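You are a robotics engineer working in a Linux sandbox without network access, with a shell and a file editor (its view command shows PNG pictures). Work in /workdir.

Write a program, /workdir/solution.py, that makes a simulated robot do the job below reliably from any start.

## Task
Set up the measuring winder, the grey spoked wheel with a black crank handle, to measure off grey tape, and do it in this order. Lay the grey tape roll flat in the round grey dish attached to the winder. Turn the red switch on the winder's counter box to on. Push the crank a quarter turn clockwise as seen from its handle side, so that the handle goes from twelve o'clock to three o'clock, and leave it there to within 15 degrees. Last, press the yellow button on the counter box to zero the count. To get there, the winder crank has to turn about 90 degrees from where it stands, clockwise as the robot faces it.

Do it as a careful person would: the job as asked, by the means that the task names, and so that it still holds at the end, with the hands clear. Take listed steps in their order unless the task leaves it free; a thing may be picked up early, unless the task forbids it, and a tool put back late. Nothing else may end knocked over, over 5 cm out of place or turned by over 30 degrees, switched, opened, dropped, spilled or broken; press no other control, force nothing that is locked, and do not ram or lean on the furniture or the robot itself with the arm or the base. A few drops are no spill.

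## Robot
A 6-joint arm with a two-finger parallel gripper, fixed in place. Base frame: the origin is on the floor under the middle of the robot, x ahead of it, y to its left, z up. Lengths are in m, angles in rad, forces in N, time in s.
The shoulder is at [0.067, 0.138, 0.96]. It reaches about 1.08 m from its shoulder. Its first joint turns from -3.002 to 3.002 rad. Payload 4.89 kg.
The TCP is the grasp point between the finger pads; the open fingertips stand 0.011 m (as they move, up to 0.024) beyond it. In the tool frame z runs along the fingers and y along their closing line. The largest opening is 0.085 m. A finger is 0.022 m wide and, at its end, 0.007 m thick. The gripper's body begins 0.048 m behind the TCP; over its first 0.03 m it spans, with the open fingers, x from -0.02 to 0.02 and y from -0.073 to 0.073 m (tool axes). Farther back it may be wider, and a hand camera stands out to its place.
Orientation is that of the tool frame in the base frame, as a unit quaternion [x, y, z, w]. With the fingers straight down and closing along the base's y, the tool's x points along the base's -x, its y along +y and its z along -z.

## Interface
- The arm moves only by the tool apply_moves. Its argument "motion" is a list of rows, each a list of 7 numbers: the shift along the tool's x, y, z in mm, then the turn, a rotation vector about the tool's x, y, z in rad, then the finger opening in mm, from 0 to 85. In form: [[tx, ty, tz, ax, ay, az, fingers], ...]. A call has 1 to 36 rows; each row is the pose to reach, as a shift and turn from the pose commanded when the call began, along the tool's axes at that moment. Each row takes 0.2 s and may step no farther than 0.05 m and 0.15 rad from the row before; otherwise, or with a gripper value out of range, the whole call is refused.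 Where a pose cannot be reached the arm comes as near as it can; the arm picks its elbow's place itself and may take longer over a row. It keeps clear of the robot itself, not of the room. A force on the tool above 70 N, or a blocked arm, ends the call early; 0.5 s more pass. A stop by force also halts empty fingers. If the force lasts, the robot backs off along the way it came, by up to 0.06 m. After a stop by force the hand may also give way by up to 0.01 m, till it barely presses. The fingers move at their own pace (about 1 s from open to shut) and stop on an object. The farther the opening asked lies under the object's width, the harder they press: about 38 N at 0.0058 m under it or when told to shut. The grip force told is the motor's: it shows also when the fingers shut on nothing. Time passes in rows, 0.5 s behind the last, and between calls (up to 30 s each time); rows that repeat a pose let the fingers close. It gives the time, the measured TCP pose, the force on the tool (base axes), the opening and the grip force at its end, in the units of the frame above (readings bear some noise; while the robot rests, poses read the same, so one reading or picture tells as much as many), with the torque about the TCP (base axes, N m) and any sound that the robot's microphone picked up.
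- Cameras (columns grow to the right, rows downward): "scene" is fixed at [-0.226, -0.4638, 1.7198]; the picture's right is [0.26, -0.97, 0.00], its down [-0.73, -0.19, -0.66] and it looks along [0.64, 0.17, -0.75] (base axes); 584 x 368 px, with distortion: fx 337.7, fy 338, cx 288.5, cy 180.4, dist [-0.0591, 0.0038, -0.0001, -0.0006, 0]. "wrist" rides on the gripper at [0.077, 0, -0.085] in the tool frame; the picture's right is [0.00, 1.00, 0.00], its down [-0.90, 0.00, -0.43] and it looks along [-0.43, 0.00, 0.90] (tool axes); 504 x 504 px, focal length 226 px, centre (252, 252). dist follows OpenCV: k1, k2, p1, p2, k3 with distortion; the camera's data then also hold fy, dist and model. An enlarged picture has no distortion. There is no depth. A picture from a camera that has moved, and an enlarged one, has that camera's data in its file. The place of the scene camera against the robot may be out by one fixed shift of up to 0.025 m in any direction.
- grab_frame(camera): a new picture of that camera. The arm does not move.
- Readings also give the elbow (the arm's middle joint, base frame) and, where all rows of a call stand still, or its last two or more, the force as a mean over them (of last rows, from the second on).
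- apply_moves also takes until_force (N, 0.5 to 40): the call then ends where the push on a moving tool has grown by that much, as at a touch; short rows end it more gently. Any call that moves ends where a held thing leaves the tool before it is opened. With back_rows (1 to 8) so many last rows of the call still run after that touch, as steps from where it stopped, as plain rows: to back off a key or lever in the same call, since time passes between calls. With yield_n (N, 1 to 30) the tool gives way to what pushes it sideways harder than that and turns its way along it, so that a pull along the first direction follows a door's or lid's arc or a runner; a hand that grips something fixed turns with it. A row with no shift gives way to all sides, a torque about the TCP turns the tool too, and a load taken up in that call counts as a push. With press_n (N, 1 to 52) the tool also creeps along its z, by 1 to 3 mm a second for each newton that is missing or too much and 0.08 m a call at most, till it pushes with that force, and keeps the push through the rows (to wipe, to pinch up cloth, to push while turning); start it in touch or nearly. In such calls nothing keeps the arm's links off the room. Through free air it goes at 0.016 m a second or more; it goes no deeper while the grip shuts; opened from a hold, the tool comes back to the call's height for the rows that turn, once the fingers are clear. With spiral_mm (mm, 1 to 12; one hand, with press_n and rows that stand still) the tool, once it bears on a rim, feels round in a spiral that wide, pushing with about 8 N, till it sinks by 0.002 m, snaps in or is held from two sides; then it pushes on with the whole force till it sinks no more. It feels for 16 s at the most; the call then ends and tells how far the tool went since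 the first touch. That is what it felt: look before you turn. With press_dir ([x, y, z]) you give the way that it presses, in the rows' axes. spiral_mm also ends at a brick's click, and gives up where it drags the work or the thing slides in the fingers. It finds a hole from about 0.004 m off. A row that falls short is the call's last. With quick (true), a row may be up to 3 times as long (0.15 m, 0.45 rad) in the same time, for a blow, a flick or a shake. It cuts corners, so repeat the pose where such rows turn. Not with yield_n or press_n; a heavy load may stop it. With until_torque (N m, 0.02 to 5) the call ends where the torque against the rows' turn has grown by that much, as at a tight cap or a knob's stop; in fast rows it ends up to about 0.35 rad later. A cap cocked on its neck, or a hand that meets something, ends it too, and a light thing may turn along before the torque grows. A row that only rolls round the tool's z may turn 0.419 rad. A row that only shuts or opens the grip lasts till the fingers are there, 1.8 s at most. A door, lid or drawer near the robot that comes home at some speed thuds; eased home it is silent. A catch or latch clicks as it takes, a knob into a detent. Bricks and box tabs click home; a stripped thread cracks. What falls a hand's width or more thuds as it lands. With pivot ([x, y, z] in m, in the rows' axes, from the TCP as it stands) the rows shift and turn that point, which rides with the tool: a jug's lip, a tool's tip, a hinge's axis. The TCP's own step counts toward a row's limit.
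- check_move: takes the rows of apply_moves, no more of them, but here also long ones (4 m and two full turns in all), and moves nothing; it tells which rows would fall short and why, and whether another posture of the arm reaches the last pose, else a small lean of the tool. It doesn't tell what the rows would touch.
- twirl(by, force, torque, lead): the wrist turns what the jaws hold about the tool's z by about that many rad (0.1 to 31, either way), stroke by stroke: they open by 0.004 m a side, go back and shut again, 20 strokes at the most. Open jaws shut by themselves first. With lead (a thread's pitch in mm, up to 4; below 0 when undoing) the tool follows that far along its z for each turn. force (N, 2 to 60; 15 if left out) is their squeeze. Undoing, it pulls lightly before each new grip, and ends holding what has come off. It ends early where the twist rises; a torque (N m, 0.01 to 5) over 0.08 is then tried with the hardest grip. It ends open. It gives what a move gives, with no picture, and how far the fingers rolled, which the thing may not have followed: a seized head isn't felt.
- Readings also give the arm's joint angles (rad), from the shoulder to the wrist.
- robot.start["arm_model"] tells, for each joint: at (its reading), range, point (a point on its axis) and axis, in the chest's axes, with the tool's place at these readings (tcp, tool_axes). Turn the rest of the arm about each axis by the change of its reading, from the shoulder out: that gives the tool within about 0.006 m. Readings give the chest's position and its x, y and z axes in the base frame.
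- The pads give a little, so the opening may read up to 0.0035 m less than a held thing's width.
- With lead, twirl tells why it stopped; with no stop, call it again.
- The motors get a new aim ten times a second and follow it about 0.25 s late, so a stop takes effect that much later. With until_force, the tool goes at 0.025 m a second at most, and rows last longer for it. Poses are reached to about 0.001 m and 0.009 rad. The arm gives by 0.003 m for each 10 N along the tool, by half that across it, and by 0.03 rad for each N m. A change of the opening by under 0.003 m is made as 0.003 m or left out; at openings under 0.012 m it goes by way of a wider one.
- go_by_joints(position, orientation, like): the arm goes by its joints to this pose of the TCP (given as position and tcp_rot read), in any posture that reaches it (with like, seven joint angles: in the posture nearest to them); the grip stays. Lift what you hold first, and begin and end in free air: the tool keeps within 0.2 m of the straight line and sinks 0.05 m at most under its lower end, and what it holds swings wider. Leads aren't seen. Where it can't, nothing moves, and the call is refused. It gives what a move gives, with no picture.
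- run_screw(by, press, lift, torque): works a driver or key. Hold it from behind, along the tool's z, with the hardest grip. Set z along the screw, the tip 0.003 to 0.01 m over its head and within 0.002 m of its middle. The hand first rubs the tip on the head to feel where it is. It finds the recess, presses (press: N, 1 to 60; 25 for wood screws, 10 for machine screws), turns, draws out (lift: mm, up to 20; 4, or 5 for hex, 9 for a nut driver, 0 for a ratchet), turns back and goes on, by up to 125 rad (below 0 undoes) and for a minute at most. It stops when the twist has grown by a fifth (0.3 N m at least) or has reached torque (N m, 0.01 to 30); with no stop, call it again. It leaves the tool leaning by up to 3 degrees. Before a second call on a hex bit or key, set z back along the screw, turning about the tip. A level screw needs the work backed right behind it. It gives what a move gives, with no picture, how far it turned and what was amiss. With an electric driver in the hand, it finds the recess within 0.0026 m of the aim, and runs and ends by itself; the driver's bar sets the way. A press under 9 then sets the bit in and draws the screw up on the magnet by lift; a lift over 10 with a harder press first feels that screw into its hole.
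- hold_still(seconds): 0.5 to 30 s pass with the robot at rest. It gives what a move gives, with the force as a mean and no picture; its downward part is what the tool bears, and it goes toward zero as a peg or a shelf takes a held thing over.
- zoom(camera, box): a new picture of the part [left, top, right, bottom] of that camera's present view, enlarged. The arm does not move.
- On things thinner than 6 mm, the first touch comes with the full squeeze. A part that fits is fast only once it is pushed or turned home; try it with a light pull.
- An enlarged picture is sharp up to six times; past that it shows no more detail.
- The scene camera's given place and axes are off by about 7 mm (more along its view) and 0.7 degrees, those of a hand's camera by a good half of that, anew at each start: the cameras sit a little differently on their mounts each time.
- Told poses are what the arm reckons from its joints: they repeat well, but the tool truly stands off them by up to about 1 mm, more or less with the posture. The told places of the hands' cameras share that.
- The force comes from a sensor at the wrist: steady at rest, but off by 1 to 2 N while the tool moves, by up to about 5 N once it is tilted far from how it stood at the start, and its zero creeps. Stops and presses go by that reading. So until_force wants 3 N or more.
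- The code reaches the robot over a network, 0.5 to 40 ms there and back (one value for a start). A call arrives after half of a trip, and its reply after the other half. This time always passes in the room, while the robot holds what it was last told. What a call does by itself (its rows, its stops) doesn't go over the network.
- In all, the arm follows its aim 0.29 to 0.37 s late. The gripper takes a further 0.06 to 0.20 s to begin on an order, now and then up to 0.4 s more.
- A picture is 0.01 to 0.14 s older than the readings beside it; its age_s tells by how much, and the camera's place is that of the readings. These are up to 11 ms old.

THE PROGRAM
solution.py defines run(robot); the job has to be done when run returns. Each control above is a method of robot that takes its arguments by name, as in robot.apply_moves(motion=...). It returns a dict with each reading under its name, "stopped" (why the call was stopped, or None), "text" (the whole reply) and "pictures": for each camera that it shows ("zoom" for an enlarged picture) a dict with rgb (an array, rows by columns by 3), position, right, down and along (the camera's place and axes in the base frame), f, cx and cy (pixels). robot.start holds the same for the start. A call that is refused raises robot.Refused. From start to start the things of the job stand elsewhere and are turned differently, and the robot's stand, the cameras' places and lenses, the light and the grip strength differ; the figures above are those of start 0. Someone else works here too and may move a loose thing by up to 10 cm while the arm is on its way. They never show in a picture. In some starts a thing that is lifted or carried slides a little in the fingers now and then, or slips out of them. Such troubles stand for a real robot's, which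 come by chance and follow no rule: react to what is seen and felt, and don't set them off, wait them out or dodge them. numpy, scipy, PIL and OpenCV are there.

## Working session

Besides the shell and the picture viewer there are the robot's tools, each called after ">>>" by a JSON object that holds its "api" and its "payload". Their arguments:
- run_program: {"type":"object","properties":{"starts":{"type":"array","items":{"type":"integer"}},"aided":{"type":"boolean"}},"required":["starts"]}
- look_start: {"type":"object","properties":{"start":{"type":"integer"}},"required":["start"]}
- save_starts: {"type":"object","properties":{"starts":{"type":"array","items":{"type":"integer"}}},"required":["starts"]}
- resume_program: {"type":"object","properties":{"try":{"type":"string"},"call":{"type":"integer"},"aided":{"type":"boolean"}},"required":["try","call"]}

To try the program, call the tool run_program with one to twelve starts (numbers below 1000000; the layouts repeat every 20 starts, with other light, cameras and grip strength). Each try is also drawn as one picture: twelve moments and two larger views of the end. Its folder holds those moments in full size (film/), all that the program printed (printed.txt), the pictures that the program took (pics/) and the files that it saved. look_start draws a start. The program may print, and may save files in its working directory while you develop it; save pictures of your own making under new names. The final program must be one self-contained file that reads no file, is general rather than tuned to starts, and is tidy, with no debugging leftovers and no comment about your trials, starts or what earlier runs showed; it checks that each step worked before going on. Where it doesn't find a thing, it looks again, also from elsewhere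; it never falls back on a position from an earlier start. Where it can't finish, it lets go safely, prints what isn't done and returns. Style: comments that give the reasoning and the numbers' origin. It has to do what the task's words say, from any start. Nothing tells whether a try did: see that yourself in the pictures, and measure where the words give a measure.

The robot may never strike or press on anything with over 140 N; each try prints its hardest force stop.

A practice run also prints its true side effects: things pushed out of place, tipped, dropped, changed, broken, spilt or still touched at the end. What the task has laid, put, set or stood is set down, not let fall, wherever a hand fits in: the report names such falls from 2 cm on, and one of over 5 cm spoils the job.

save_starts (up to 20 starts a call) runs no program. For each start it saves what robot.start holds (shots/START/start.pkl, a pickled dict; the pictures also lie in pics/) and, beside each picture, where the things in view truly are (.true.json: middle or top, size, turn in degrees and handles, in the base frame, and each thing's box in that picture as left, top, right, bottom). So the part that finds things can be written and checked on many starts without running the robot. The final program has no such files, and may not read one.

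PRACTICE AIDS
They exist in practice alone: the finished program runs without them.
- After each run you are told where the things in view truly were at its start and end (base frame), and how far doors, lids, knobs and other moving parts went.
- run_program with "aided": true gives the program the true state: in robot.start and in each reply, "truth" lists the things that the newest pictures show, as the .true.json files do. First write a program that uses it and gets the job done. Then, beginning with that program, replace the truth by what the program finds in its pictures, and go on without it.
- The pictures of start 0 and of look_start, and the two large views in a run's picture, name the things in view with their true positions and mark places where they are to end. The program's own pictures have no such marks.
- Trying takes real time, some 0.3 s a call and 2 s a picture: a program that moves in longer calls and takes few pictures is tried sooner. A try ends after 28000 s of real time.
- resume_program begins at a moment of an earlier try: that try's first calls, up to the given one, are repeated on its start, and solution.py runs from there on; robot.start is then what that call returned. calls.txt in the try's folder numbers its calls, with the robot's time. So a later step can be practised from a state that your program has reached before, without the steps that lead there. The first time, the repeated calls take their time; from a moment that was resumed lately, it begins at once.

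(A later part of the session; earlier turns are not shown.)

View /workdir/dev/w.png

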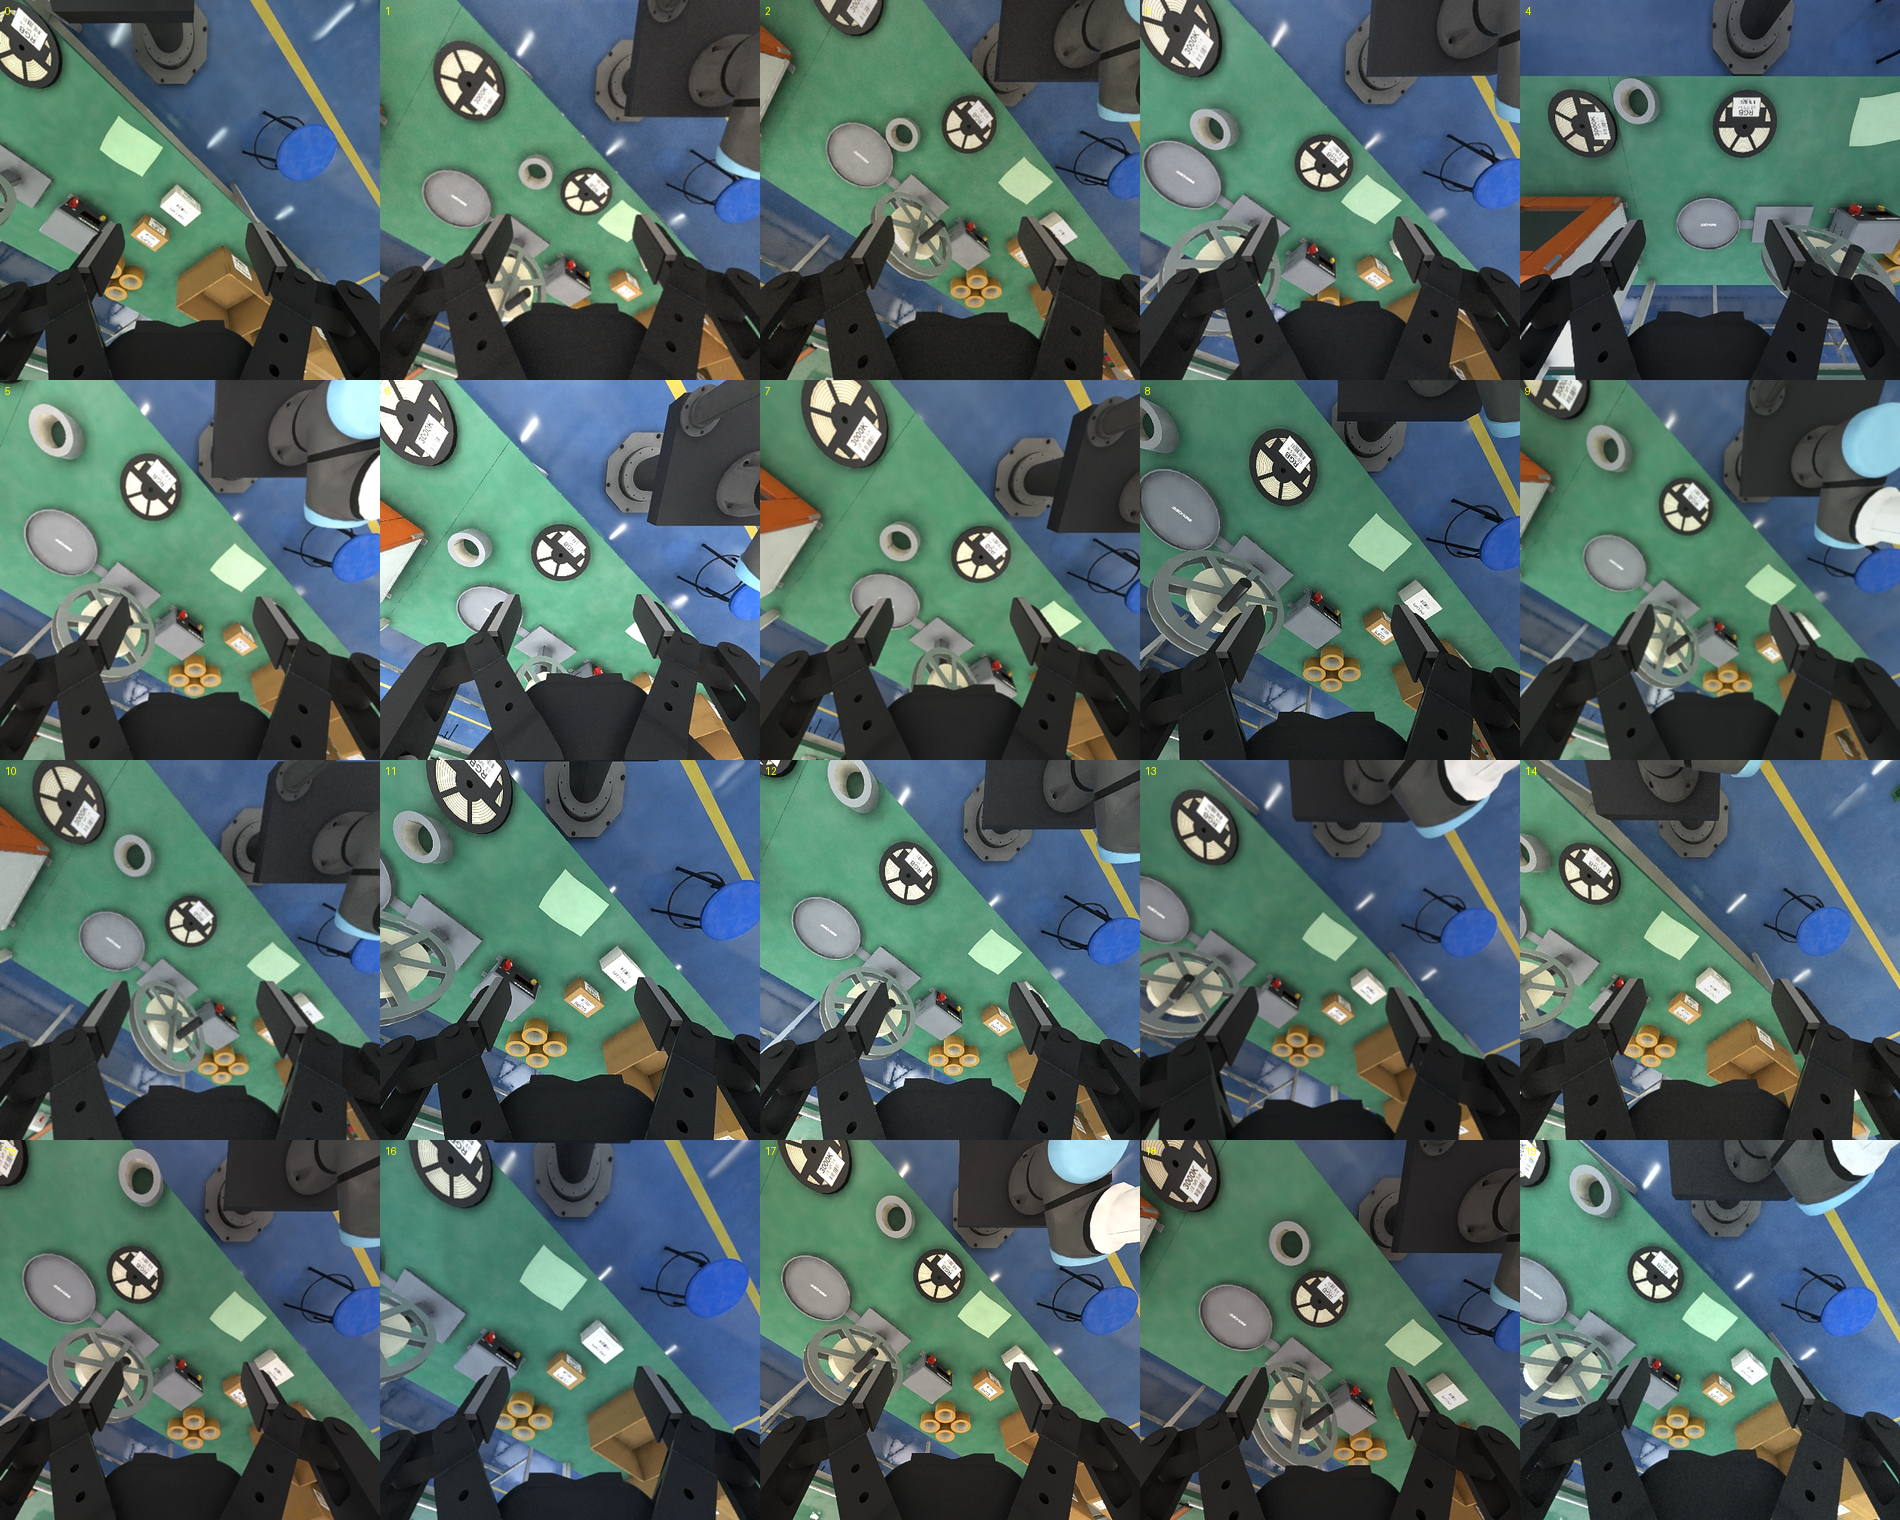

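```bash
cd /workdir; python3 -c "
import pickle,numpy as np
from scipy.spatial.transform import Rotation as Ro
np.set_printoptions(precision=3,suppress=True,linewidth=200)
for s in range(20):
    d=pickle.load(open(f'shots/{s}/start.pkl','rb'))
    R=Ro.from_quat(d['tcp_rot']).as_matrix(); w=d['pictures']['wrist']
    print(s,R.T@(w['position']-d['position']),R.T@w['along'],R.T@w['right'],w['f'],w['cx'],w['cy'],d['pictures']['scene']['dist'])
"
cat > dev/lib.py <<'EOF'
import numpy as np, cv2, pickle
from scipy.spatial.transform import Rotation as Ro
np.set_printoptions(precision=4,suppress=True,linewidth=200)

def unit(v):
    v=np.asarray(v,float); return v/np.linalg.norm(v)
def frame(z,x):
    z=unit(z); x=np.asarray(x,float); x=unit(x-z*(x@z)); return np.column_stack([x,np.cross(z,x),z])
class Arm:
    def __init__(s,robot):
        s.robot=robot; s.last=robot.start; s.sync(); s.w=round(1000*min(s.last['width'],0.085),1)
    def sync(s):
        s.p=np.array(s.last['position'],float); s.R=Ro.from_quat(s.last['tcp_rot']).as_matrix()
    def rows(s,poses):
        return [[*(1000*s.R.T@(p-s.p)),*Ro.from_matrix(s.R.T@R).as_rotvec(),w] for p,R,w in poses]
    def send(s,poses,**k):
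        r=s.robot.apply_moves(motion=[[float(x) for x in row] for row in s.rows(poses)],**k); s.last=r
        if r['stopped']: s.sync(); print('STOP',r['stopped'])
        else: s.p,s.R,s.w=poses[-1]
        return r
    def line(s,p,R=None,w=None,step=0.04,turn=0.12):
        R=s.R if R is None else R; w=s.w if w is None else w; p=np.array(p,float)
        rv=Ro.from_matrix(s.R.T@R).as_rotvec()
        n=max(1,int(np.ceil(np.linalg.norm(p-s.p)/step)),int(np.ceil(np.linalg.norm(rv)/turn)))
        return [(s.p+(p-s.p)*i/n,s.R@Ro.from_rotvec(rv*i/n).as_matrix(),w) for i in range(1,n+1)]
    def move(s,p,R=None,w=None,step=0.04,turn=0.12,**k):
        L=s.line(p,R,w,step,turn)
        for i in range(0,len(L),36):
            r=s.send(L[i:i+36],**k)
            if r['stopped']: break
        return r
def truthW(robot):
    T={t['name']:t for t in robot.start['truth']}
    cr=T['winder crank']; a=np.array(cr['axis']); ang=np.arctan2(a[1],a[0])
    RW=Ro.from_euler('z',ang).as_matrix(); o=np.array(cr['pivot']); o[2]=0
    return T,o,RW
EOF
cat > dev/explore1.py <<'EOF'
def run(robot):
    A=Arm(robot)
    T,o,RW=truthW(robot)
    W=lambda *p:o+RW@np.array(p)
    X=RW[:,0];Y=RW[:,1];Z=RW[:,2]
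    def rep(r): print(r['text']); print(list(r.keys()), list(r['pictures']))
    # pitch 35 deg down, camera on top
    def tool(pitch): 
        z=X*np.cos(pitch)-Z*np.sin(pitch); return frame(z,Z*np.cos(pitch)+X*np.sin(pitch))
    R0=frame(-Z,-X)
    rep(A.move(W(-0.25,0.2,1.2),R0))
    for R in (frame(-Z,X),tool(0.6),frame(X*np.cos(0.6)-Z*np.sin(0.6),-Z)):
        rows=A.rows([(W(-0.2,0.24,1.0),R,85)])
        print(robot.check_move(motion=[[float(x) for x in r] for r in rows])['text'])
    z=robot.zoom(camera='scene',box=[50,230,200,350]); rep(z)
    z=robot.zoom(camera='scene',box=[110,80,260,250]); 
EOF
cat dev/lib.py dev/explore1.py > solution.py
```

```text
0 [ 0.077  0.    -0.084] [-0.43   0.     0.903] [-0.  1. -0.] 226.0 252.0 252.0 [-0.059  0.004 -0.    -0.001  0.   ]
1 [ 0.077  0.    -0.084] [-0.431 -0.     0.903] [-0.001  1.    -0.   ] 226.0 252.0 252.0 [-0.059  0.004 -0.    -0.001  0.   ]
2 [ 0.077 -0.    -0.084] [-0.431 -0.001  0.902] [-0.001  1.     0.   ] 226.0 252.0 252.0 [-0.059  0.004 -0.    -0.001  0.   ]
3 [ 0.077  0.001 -0.084] [-0.431 -0.     0.902] [-0.001  1.    -0.   ] 226.0 252.0 252.0 [-0.059  0.004 -0.    -0.001  0.   ]
4 [ 0.076 -0.    -0.084] [-0.428  0.     0.904] [-0.  1. -0.] 226.0 252.0 252.0 [-0.059  0.004 -0.    -0.001  0.   ]
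5 [ 0.076  0.001 -0.084] [-0.429  0.001  0.903] [ 0.001  1.    -0.001] 226.0 252.0 252.0 [-0.059  0.004 -0.    -0.001  0.   ]
6 [ 0.076 -0.    -0.084] [-0.429 -0.     0.903] [0.001 1.    0.001] 226.0 252.0 252.0 [-0.059  0.004 -0.    -0.001  0.   ]
7 [ 0.077 -0.    -0.084] [-0.43   0.     0.903] [ 0.  1. -0.] 226.0 252.0 252.0 [-0.059  0.004 -0.    -0.001  0.   ]
8 [ 0.077  0.    -0.084] [-0.432  0.     0.902] [0.002 1.    0.001] 226.0 252.0 252.0 [-0.059  0.004 -0.    -0.001  0.   ]
9 [ 0.077  0.    -0.084] [-0.43   0.002  0.903] [ 0.002  1.    -0.001] 226.0 252.0 252.0 [-0.059  0.004 -0.    -0.001  0.   ]
10 [ 0.076 -0.    -0.084] [-0.43  -0.     0.903] [0.001 1.    0.001] 226.0 252.0 252.0 [-0.059  0.004 -0.    -0.001  0.   ]
11 [ 0.077 -0.001 -0.084] [-0.429  0.001  0.903] [ 0.001  1.    -0.001] 226.0 252.0 252.0 [-0.059  0.004 -0.    -0.001  0.   ]
12 [ 0.077  0.001 -0.084] [-0.43   0.     0.903] [0.002 1.    0.001] 226.0 252.0 252.0 [-0.059  0.004 -0.    -0.001  0.   ]
13 [ 0.077 -0.001 -0.084] [-0.43   0.     0.903] [0.001 1.    0.   ] 226.0 252.0 252.0 [-0.059  0.004 -0.    -0.001  0.   ]
14 [ 0.077 -0.001 -0.084] [-0.431 -0.     0.902] [-0.002  1.    -0.   ] 226.0 252.0 252.0 [-0.059  0.004 -0.    -0.001  0.   ]
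15 [ 0.077 -0.    -0.084] [-0.43   0.001  0.903] [ 0.001  1.    -0.001] 226.0 252.0 252.0 [-0.059  0.004 -0.    -0.001  0.   ]
16 [ 0.076  0.    -0.084] [-0.43   0.001  0.903] [ 0.     1.    -0.001] 226.0 252.0 252.0 [-0.059  0.004 -0.    -0.001  0.   ]
17 [ 0.076  0.    -0.084] [-0.432 -0.     0.902] [0. 1. 0.] 226.0 252.0 252.0 [-0.059  0.004 -0.    -0.001  0.   ]
18 [ 0.077  0.    -0.084] [-0.43  -0.     0.903] [-0.001  1.     0.   ] 226.0 252.0 252.0 [-0.059  0.004 -0.    -0.001  0.   ]
19 [ 0.077 -0.001 -0.084] [-0.43  -0.     0.903] [-0.  1.  0.] 226.0 252.0 252.0 [-0.059  0.004 -0.    -0.001  0.   ]
```

>>> {"api": "run_program", "payload": {"starts": [14], "aided": true}}

```text
start 14: the program ran to its end; ended at 3 s after 6 calls; force stops 0; side effects: none; picture: runs/003_start14/film.png
truly, at the start (base frame, m): tape roll middle [0.263, -0.434, 0.824], turned 47.0 degrees; pay-off dish top [0.435, -0.64, 0.805], turned -135.0 degrees; measuring winder power switch middle [0.701, -0.242, 0.85], turned to 0.0 degrees (shut 0.0, open 70.0); winder crank middle [0.584, -0.414, 1.024], turned to 0.0 degrees (shut 0.0, open 360.0); zero button middle [0.781, -0.173, 0.83], slid to -0.0 (shut 0.0, open 0.004)
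truly, at the end (base frame, m): tape roll middle [0.263, -0.434, 0.824], turned 47.0 degrees; pay-off dish top [0.435, -0.64, 0.805], turned -135.0 degrees; measuring winder power switch middle [0.701, -0.242, 0.85], turned to 0.0 degrees (shut 0.0, open 70.0); winder crank middle [0.584, -0.414, 1.024], turned to 0.0 degrees (shut 0.0, open 360.0); zero button middle [0.781, -0.173, 0.83], slid to -0.0 (shut 0.0, open 0.004); wiping cloth middle [0.531, -0.039, 0.801], its own corners [[0.527, 0.066, 0.801], [0.433, -0.061, 0.801], [0.533, -0.141, 0.801], [0.627, -0.014, 0.801]], 100% lying open
truly, parts that move: measuring winder power switch turns from 0 (shut) to 70 (open) degrees: 0 at the start, 0 to 0 on the way, 0 at the end; winder crank turns from 0 (shut) to 360 (open) degrees: 0 at the start, 0 to 0 on the way, 0 at the end; zero button slides from 0 (shut) to 4 (open) mm: -0 at the start, -0 to -0 on the way, -0 at the end
t: 2.4
position: [0.5452, -0.0924, 1.1997]
tcp_rot: [0.384, 0.923, 0.001, 0.0]
force: [-0.4, 0.0, 0.4]
moment: [0.0, -0.06, 0.0]
width: 0.0853
grip_force: 0.1
joint angles: [-0.464, -0.03, 0.0, 1.454, 1.424, 1.569, 0.323]
elbow: [0.0521, 0.0118, 1.385]
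joints allow a turn about the tool's z of: [2.618, -3.316]
chest position: [0.0, 0.0, 0.9598]
chest axes: [[1.0, -0.0001, 0.0], [0.0001, 1.0, 0.0], [0.0, 0.0, 1.0]]
['stopped', 'text', 't', 'position', 'tcp_rot', 'force', 'moment', 'width', 'grip_force', 'joint angles', 'elbow', "joints allow a turn about the tool's z of", 'chest position', 'chest axes', 'truth', 'pictures'] []
would fall short: row 1 (row 1: joint 6 at its end (1 is at the shoulder); short by 0.029 m and 0.436 rad; another posture of the arm reaches the last pose)
every row is in reach
every row is in reach
2.98 times; it has an f, cx and cy of its own
['stopped', 'text', '2.98 times; it has an f, cx and cy of its own', 'truth', 'pictures'] ['zoom']
```

```bash
cd /workdir; ls runs/003_start14 runs/003_start14/pics; cat runs/003_start14/calls.txt; cat runs/003_start14/pics/*zoom*.json
```

```text
runs/003_start14:
calls.txt
film
film.png
pics
printed.txt
solution.py

runs/003_start14/pics:
000_scene.json
000_scene.png
000_wrist.json
000_wrist.png
005_zoom.json
005_zoom.png
006_zoom.json
006_zoom.png
1 2.4 s apply_moves
2 2.4 s check_move
3 2.5 s check_move
4 2.5 s check_move
5 2.5 s zoom
6 2.5 s zoom
{"position": [0.786, 0.3409, 1.5829], "right": [-0.8081, 0.589, 0.0], "down": [0.3917, 0.5374, -0.7468], "along": [-0.4399, -0.6035, -0.665], "f": 1234.0, "cx": 790.4, "cy": -148.3, "age_s": 0.113}{"position": [0.786, 0.3409, 1.5829], "right": [-0.8081, 0.589, 0.0], "down": [0.3917, 0.5374, -0.7468], "along": [-0.4399, -0.6035, -0.665], "f": 894.8, "cx": 518.3, "cy": 219.9, "age_s": 0.123}
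```

View /workdir/runs/003_start14/pics/005_zoom.png

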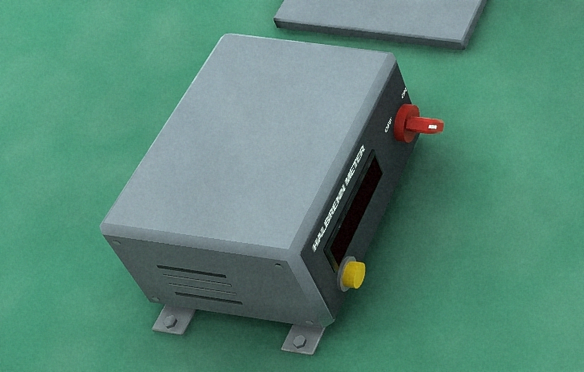

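View /workdir/runs/003_start14/pics/006_zoom.png

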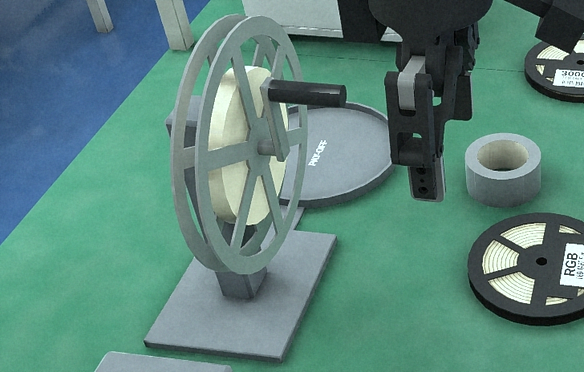

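```bash
cd /workdir; cat >> dev/lib.py <<'EOF'
def project(pic,P):
    d=np.asarray(P,float)-pic['position']; z=d@pic['along']
    return np.stack([pic['cx']+pic['f']*(d@pic['right'])/z,pic['cy']+pic['f']*(d@pic['down'])/z],-1)
def zoom_at(robot,pic,P,half):
    u,v=project(pic,P); u=np.clip(u,half,504-half); v=np.clip(v,half,504-half)
    return robot.zoom(camera='wrist',box=[int(u-half),int(v-half),int(u-half)+2*half,int(v-half)+2*half])['pictures']['zoom']
EOF
cat > dev/explore1.py <<'EOF'
def run(robot):
    A=Arm(robot)
    T,o,RW=truthW(robot)
    W=lambda *p:o+RW@np.array(p)
    X=RW[:,0];Y=RW[:,1];Z=RW[:,2]
    def rep(r): print(r['position'],r['joint angles'],r['stopped'])
    def tool(pitch): 
        pitch=np.radians(pitch)
        z=X*np.cos(pitch)-Z*np.sin(pitch); return frame(z,-X-Z)
    def grab(): 
        robot.hold_still(seconds=0.5)
        return robot.grab_frame(camera='wrist')['pictures']['wrist']
    rep(A.move(W(-0.25,0.2,1.2),tool(90)))
    rep(A.move(W(-0.12,0.25,0.93),tool(55)))
    p=grab()
    zoom_at(robot,p,W(-0.03,0.255,0.84),84)
    zoom_at(robot,p,W(-0.03,0.205,0.85),42)
    rep(A.move(W(-0.08,0.205,0.87),tool(50)))
    p=grab()
    zoom_at(robot,p,W(-0.03,0.205,0.85),42)
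    rep(A.move(W(-0.16,0.205,0.95),tool(50)))
    rep(A.move(W(-0.2,0.0,1.12),tool(10)))
    p=grab()
    robot.grab_frame(camera='scene')
    rep(A.move(W(-0.25,-0.2,1.0),tool(80)))
    p=grab()
    robot.zoom(camera='wrist',box=[120,250,240,370])
    rep(A.move(W(-0.25,-0.2,1.0),tool(80),w=0))
    robot.hold_still(seconds=1.5)
    p=grab()
    robot.zoom(camera='wrist',box=[192,250,312,370])
EOF
cat dev/lib.py dev/explore1.py > solution.py
cat > dev/mont.py <<'EOF'
import sys
from PIL import Image,ImageDraw
out,cols,size=sys.argv[1],int(sys.argv[2]),int(sys.argv[3]); fs=sys.argv[4:]
ims=[Image.open(f).convert('RGB') for f in fs]
ims=[im.resize((size,int(size*im.height/im.width)),Image.LANCZOS) for im in ims]
h=max(im.height for im in ims)
W=Image.new('RGB',(size*cols,h*((len(fs)+cols-1)//cols)))
for i,(im,f) in enumerate(zip(ims,fs)):
    ImageDraw.Draw(im).text((3,3),'/'.join(f.split('/')[-3::2])[-34:],fill='yellow'); W.paste(im,((i%cols)*size,(i//cols)*h))
W.save(out)
EOF
```

```text
(no output)
```

>>> {"api": "run_program", "payload": {"starts": [14], "aided": true}}

```text
start 14: the program ran to its end; ended at 22 s after 24 calls; force stops 0; side effects: none; picture: runs/004_start14/film.png
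truly, at the start (base frame, m): tape roll middle [0.263, -0.434, 0.824], turned 47.0 degrees; pay-off dish top [0.435, -0.64, 0.805], turned -135.0 degrees; measuring winder power switch middle [0.701, -0.242, 0.85], turned to 0.0 degrees (shut 0.0, open 70.0); winder crank middle [0.584, -0.414, 1.024], turned to 0.0 degrees (shut 0.0, open 360.0); zero button middle [0.781, -0.173, 0.83], slid to -0.0 (shut 0.0, open 0.004)
truly, at the end (base frame, m): tape roll middle [0.263, -0.434, 0.824], turned 47.0 degrees; pay-off dish top [0.435, -0.64, 0.805], turned -135.0 degrees; measuring winder power switch middle [0.701, -0.242, 0.85], turned to 0.0 degrees (shut 0.0, open 70.0); winder crank middle [0.584, -0.414, 1.024], turned to 0.0 degrees (shut 0.0, open 360.0); zero button middle [0.781, -0.173, 0.83], slid to -0.0 (shut 0.0, open 0.004); tape reel middle [0.322, -0.272, 0.808], turned -135.0 degrees; tape reel middle [0.004, -0.59, 0.808], turned 135.0 degrees
truly, parts that move: measuring winder power switch turns from 0 (shut) to 70 (open) degrees: 0 at the start, 0 to 0 on the way, 0 at the end; winder crank turns from 0 (shut) to 360 (open) degrees: 0 at the start, 0 to 0 on the way, 0 at the end; zero button slides from 0 (shut) to 4 (open) mm: -0 at the start, -0 to -0 on the way, -0 at the end
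[0.5446, -0.0926, 1.2005] [-0.466, -0.031, 0.0, 1.454, 1.422, 1.566, 0.321] None
[0.6717, -0.1485, 0.9304] [-0.363, 0.346, 0.0, 2.037, 2.95, 1.805, 0.354] None
[0.668, -0.2089, 0.8702] [-0.464, 0.517, 0.0, 2.086, 3.274, 1.773, 0.25] None
[0.6113, -0.1518, 0.9498] [-0.403, 0.22, 0.0, 2.229, 3.114, 1.812, 0.297] None
[0.4385, -0.2678, 1.1202] [-1.058, -0.138, 0.0, 2.653, 3.904, 1.3, -0.051] None
[0.2618, -0.3747, 0.9995] [-1.468, -0.239, 0.0, 2.199, 2.094, 1.454, -0.677] None
[0.2619, -0.3745, 0.9998] [-1.466, -0.241, 0.0, 2.199, 2.094, 1.456, -0.675] None
```

```bash
cd /workdir; ls runs/004_start14/pics/*.png; python3 dev/mont.py dev/a.png 4 480 $(ls runs/004_start14/pics/*.png | tail -n +3)
```

```text
runs/004_start14/pics/000_scene.png
runs/004_start14/pics/000_wrist.png
runs/004_start14/pics/005_wrist.png
runs/004_start14/pics/006_zoom.png
runs/004_start14/pics/007_zoom.png
runs/004_start14/pics/010_wrist.png
runs/004_start14/pics/011_zoom.png
runs/004_start14/pics/016_wrist.png
runs/004_start14/pics/017_scene.png
runs/004_start14/pics/020_wrist.png
runs/004_start14/pics/021_zoom.png
runs/004_start14/pics/026_wrist.png
runs/004_start14/pics/027_zoom.png
```

View /workdir/dev/a.png

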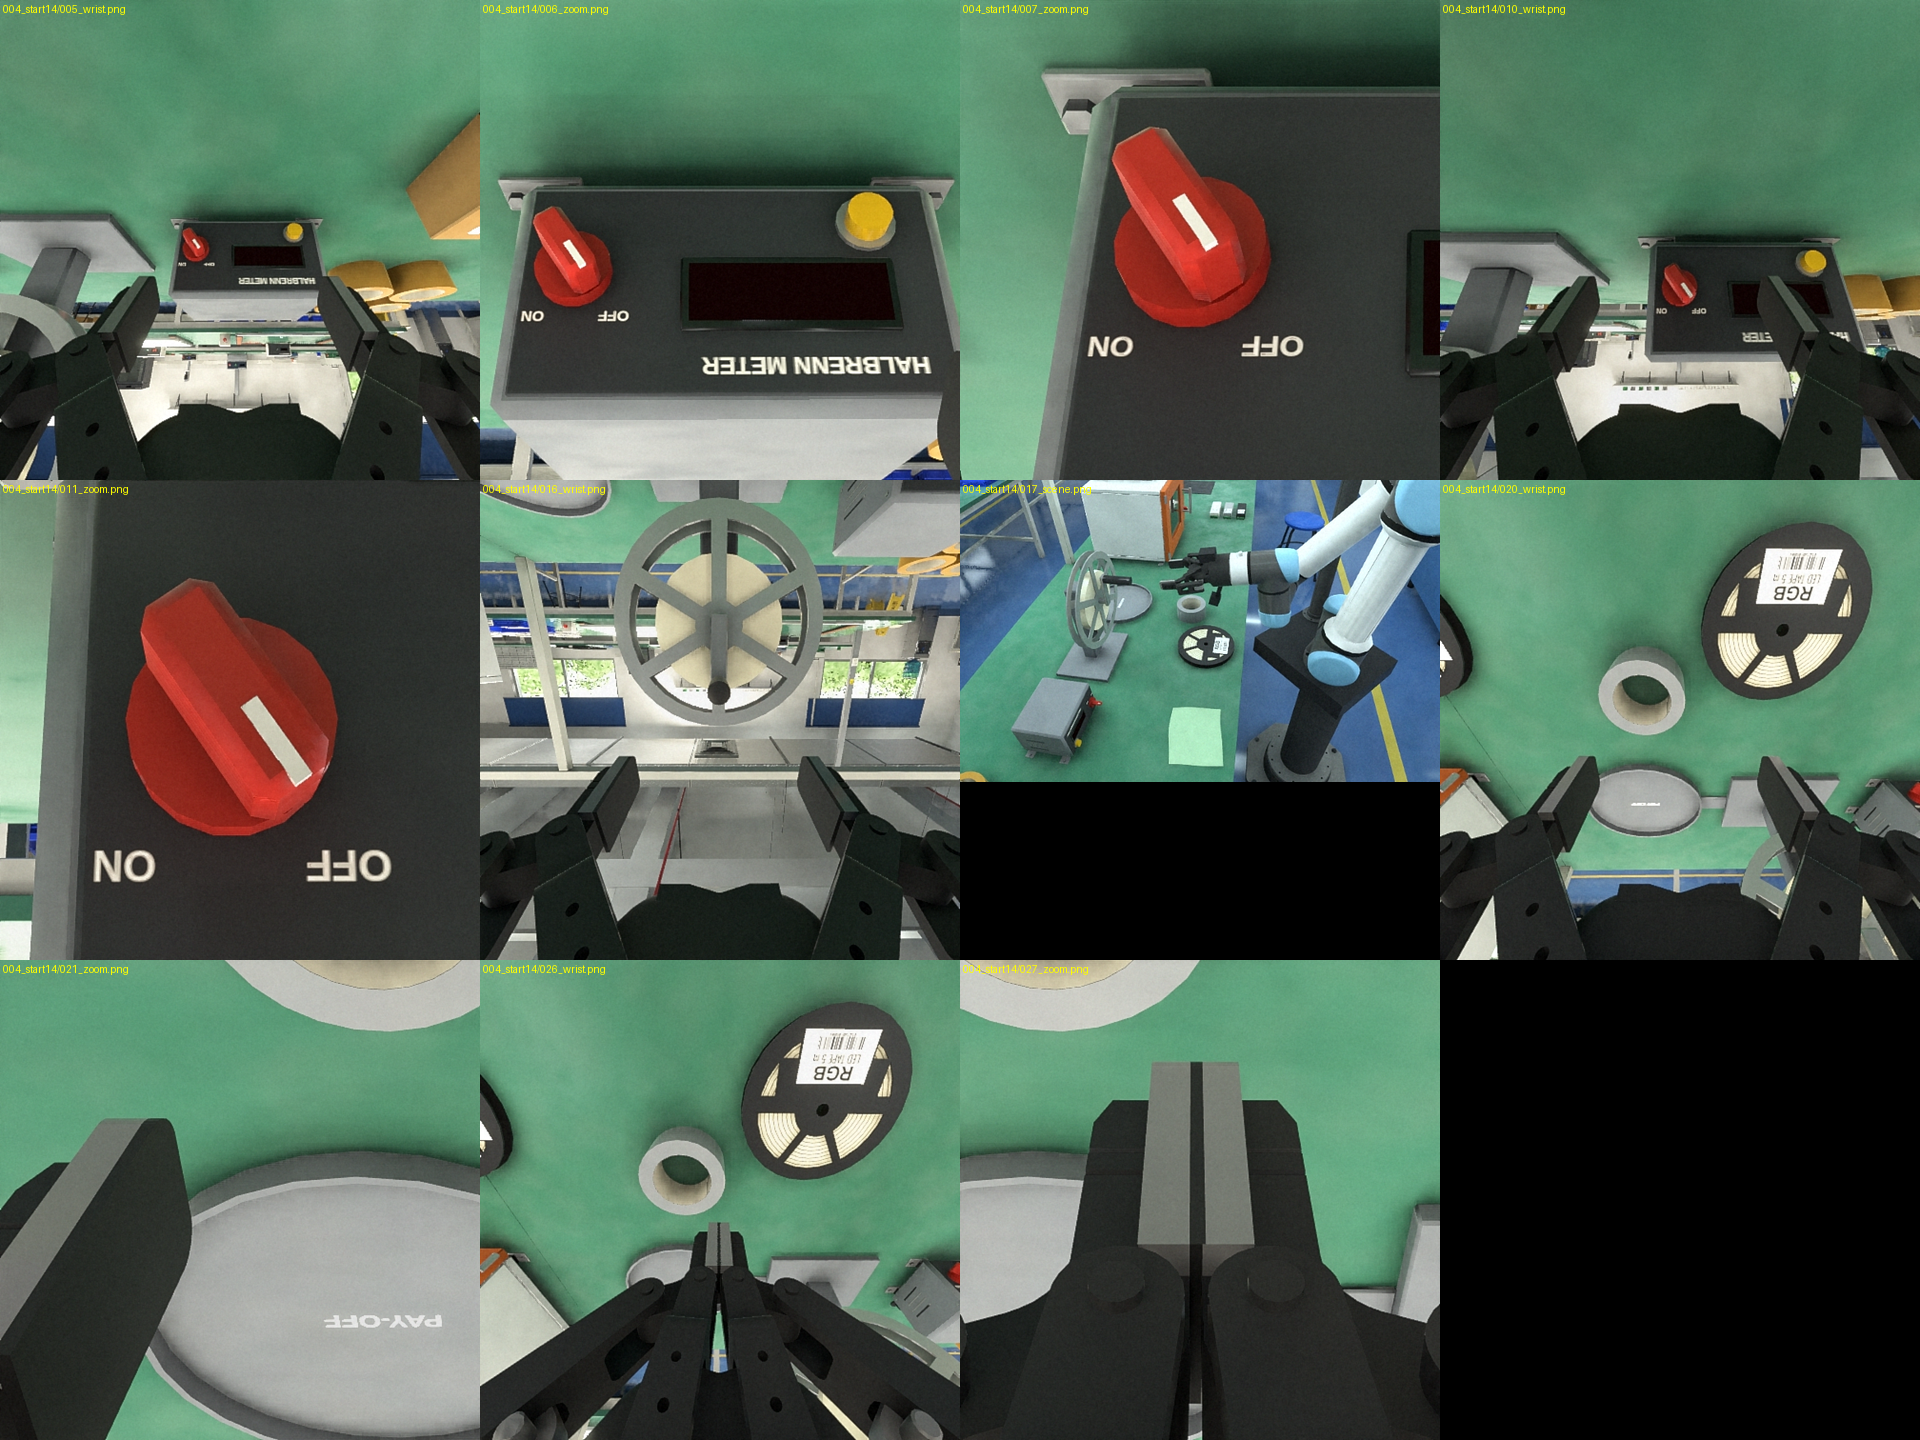

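```bash
cd /workdir; cat > dev/explore1.py <<'EOF'
CAM_P=np.array([0.077,0,-0.085]); CAM_R=np.column_stack([[0,1,0],[-0.9026,0,-0.4304],[-0.4304,0,0.9026]])
def run(robot):
    A=Arm(robot)
    T,o,RW=truthW(robot)
    W=lambda *p:o+RW@np.array(p)
    X=RW[:,0];Y=RW[:,1];Z=RW[:,2]
    def rep(r): print(r['position'],r['joint angles'],r['stopped'])
    def tool(pitch,yaw=0,roll=0): 
        return RW@Ro.from_euler('ZYZ',[yaw,90+pitch,roll],degrees=True).as_matrix()
    def view(P,dist,R,half,up=12):
        ray=R@CAM_R@np.array([0,-np.sin(np.radians(up)),np.cos(np.radians(up))])
        p=P-dist*ray-R@CAM_P
        print('tcpW',RW.T@(p-o),end=' ')
        rep(A.move(p,R)); r=robot.hold_still(seconds=0.5)
        v=252-226*np.tan(np.radians(up))
        robot.zoom(camera='wrist',box=[252-half,int(v)-half,252+half,int(v)+half])
    rep(A.move(W(-0.25,0.2,1.2),tool(90)))
    M=W(-0.035,0.257,0.84)
    for d,pi,ya,ro in [(0.22,70,0,0),(0.18,50,0,0),(0.18,55,0,40),(0.18,55,0,-40),(0.19,60,-25,0),(0.19,60,25,0),(0.2,85,0,0),(0.2,90,0,60),(0.2,90,0,-60)]:
        view(M,d,tool(pi,ya,ro),100)
    view(W(-0.035,0.205,0.85),0.2,tool(120),42)
    view(W(-0.035,0.31,0.83),0.22,tool(120),42)
    rep(A.move(W(-0.25,0.2,1.2),tool(90)))
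    view(W(-0.05,0,1.09),0.26,tool(110),70)
    view(W(-0.05,0,1.06),0.28,tool(40),100)
    view(W(-0.05,0,1.06),0.28,tool(40,-35),100)
    view(W(-0.05,0,1.06),0.28,tool(40,35),100)
    rep(A.move(W(-0.25,-0.2,1.2),tool(90)))
    view(W(0.06,-0.265,0.81),0.3,tool(100),100)
    view(W(0.06,-0.265,0.81),0.3,tool(65),100)
    c=np.array(T['tape roll']['centre'])
    view(c,0.25,tool(110),70)
    view(c,0.25,tool(80),70)
    rep(A.move(W(-0.2,-0.3,1.3),tool(90)))
    robot.hold_still(seconds=0.5);robot.grab_frame(camera='wrist')
    rep(A.move(W(-0.25,-0.3,1.2),tool(60,-40)))
    robot.hold_still(seconds=0.5);robot.grab_frame(camera='wrist')
EOF
cat dev/lib.py dev/explore1.py > solution.py
```

```text
(no output)
```

>>> {"api": "run_program", "payload": {"starts": [4], "aided": true}}

```text
start 4: the program ran to its end; ended at 79 s after 66 calls; force stops 0; side effects: none; picture: runs/005_start4/film.png
truly, at the start (base frame, m): tape roll middle [0.412, -0.425, 0.824], turned 28.0 degrees; pay-off dish top [0.81, -0.245, 0.805], turned -90.0 degrees; measuring winder power switch middle [0.717, 0.225, 0.85], turned to 0.0 degrees (shut 0.0, open 70.0); winder crank middle [0.756, 0.02, 1.024], turned to 0.0 degrees (shut 0.0, open 360.0); zero button middle [0.724, 0.33, 0.83], slid to -0.0 (shut 0.0, open 0.004); tape reel middle [0.47, -0.143, 0.808], turned -90.0 degrees
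truly, at the end (base frame, m): tape roll middle [0.412, -0.425, 0.824], turned 28.0 degrees; pay-off dish top [0.81, -0.245, 0.805], turned -90.0 degrees; measuring winder power switch middle [0.717, 0.225, 0.85], turned to 0.0 degrees (shut 0.0, open 70.0); winder crank middle [0.756, 0.02, 1.024], turned to -0.4 degrees (shut 0.0, open 360.0); zero button middle [0.724, 0.33, 0.83], slid to -0.0 (shut 0.0, open 0.004); tape reel middle [0.47, -0.143, 0.808], turned -90.0 degrees; tape reel middle [0.47, -0.593, 0.808], turned 180.0 degrees; laser marker door middle [0.698, -0.701, 0.966], turned to 0.0 degrees (shut 0.0, open 110.0)
truly, parts that move: measuring winder power switch turns from 0 (shut) to 70 (open) degrees: 0 at the start, 0 to 0 on the way, 0 at the end; winder crank turns from 0 (shut) to 360 (open) degrees: 0 at the start, -0.4 to 0.2 on the way, -0.4 at the end; zero button slides from 0 (shut) to 4 (open) mm: -0 at the start, -0 to -0 on the way, -0 at the end; laser marker door turns from 0 (shut) to 110 (open) degrees: 0 at the start, 0 to 0 on the way, 0 at the end
.398, 0.0, 1.667, 2.4, 1.651, 0.234] None
tcpW [-0.0661  0.257   0.9315] [0.6841, 0.2777, 0.9314] [0.284, 0.449, 0.0, 1.95, 3.077, 1.751, 0.222] None
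tcpW [-0.0647  0.2345  0.9291] [0.6855, 0.2545, 0.9291] [0.237, 0.419, 0.0, 1.937, 2.953, 1.709, 0.895] None
tcpW [-0.0647  0.2795  0.9291] [0.6851, 0.3002, 0.9299] [0.318, 0.456, 0.0, 1.869, 2.909, 1.751, -0.44] None
tcpW [-0.0546  0.2661  0.9427] [0.6954, 0.2864, 0.943] [0.354, 0.476, 0.0, 1.702, 2.567, 1.934, 0.717] None
tcpW [-0.0546  0.2479  0.9427] [0.6951, 0.2678, 0.9433] [0.154, 0.391, 0.0, 1.866, 2.761, 1.433, -0.244] None
tcpW [-0.0143  0.257   0.9517] [0.7353, 0.2771, 0.9521] [0.209, 0.571, 0.0, 1.346, 2.002, 1.587, 0.206] None
tcpW [-0.0198  0.2307  0.9495] [0.7302, 0.2514, 0.9496] [0.169, 0.576, 0.0, 1.318, 1.892, 1.567, 1.218] None
tcpW [-0.0198  0.2833  0.9495] [0.7301, 0.304, 0.9493] [0.243, 0.623, 0.0, 1.243, 1.866, 1.569, -0.805] None
tcpW [0.046  0.205  0.9296] STOP stopped in row 10: the arm was blocked; the commanded pose is now the measured one
[0.785, 0.2387, 0.9352] [0.136, 1.049, 0.0, 0.457, 1.079, 1.552, -0.061] stopped in row 10: the arm was blocked; the commanded pose is now the measured one
tcpW [0.0517 0.31   0.9288] [0.7898, 0.2732, 0.9349] [0.169, 1.26, 0.0, 0.038, 0.845, 1.522, 0.038] None
[0.487, 0.1195, 1.1805] [-0.058, -0.199, 0.0, 1.669, 1.525, 1.529, -0.173] None
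tcpW [0.0227 0.     1.2421] [0.7391, -0.0279, 1.2256] [-0.222, 0.829, 0.0, 0.094, 0.695, 1.621, -0.335] None
tcpW [-0.186   0.      1.1893] [0.5383, -0.048, 1.1502] [-0.749, -0.459, 0.0, 2.36, 2.669, 0.869, -0.557] None
tcpW [-0.1614  0.078   1.1893] [0.5536, 0.0314, 1.1543] [-0.066, -0.274, 0.0, 2.25, 2.897, 1.862, 0.328] None
tcpW [-0.1614 -0.078   1.1893] [0.5718, -0.1231, 1.1504] [-0.927, -0.154, 0.0, 1.951, 1.714, 0.586, -1.719] None
[0.4972, -0.2542, 1.1482] [-0.85, -0.051, 0.0, 1.621, 1.607, 1.463, -0.965] None
tcpW [ 0.1028 -0.265   1.0124] [0.8729, -0.2715, 0.9983] [-0.476, 1.148, 0.0, 0.131, 1.213, 1.581, -0.59] None
tcpW [-0.021  -0.265   1.0003] [0.7523, -0.2854, 0.9731] [-0.705, 0.482, 0.0, 1.609, 2.471, 1.155, -0.731] None
tcpW [-0.2664 -0.445   0.9662] [0.5341, -0.4896, 0.9059] [-0.934, 0.625, 0.0, 1.335, 1.813, 1.754, -1.037] None
tcpW [-0.3471 -0.445   0.9829] [0.4537, -0.4995, 0.9147] [-1.229, 0.391, 0.0, 1.749, 2.183, 1.281, -1.332] None
[0.547, -0.3525, 1.2489] [-0.897, 0.222, 0.0, 1.061, 1.325, 1.463, -1.005] None
[0.5082, -0.3538, 1.1447] [-1.049, -0.12, 0.0, 1.913, 2.3, 1.243, -0.354] None
```

```bash
cd /workdir; head -3 runs/005_start4/printed.txt; python3 dev/mont.py dev/a.png 5 380 $(ls runs/005_start4/pics/*.png | tail -n +4)
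```

```text
[0.4999, 0.2203, 1.2005] [0.188, -0.033, 0.0, 1.457, 1.424, 1.573, 0.188] None
tcpW [-0.055   0.257   0.9699] [0.6954, 0.2768, 0.9704] [0.244, 0.398, 0.0, 1.667, 2.4, 1.651, 0.234] None
tcpW [-0.0661  0.257   0.9315] [0.6841, 0.2777, 0.9314] [0.284, 0.449, 0.0, 1.95, 3.077, 1.751, 0.222] None
```

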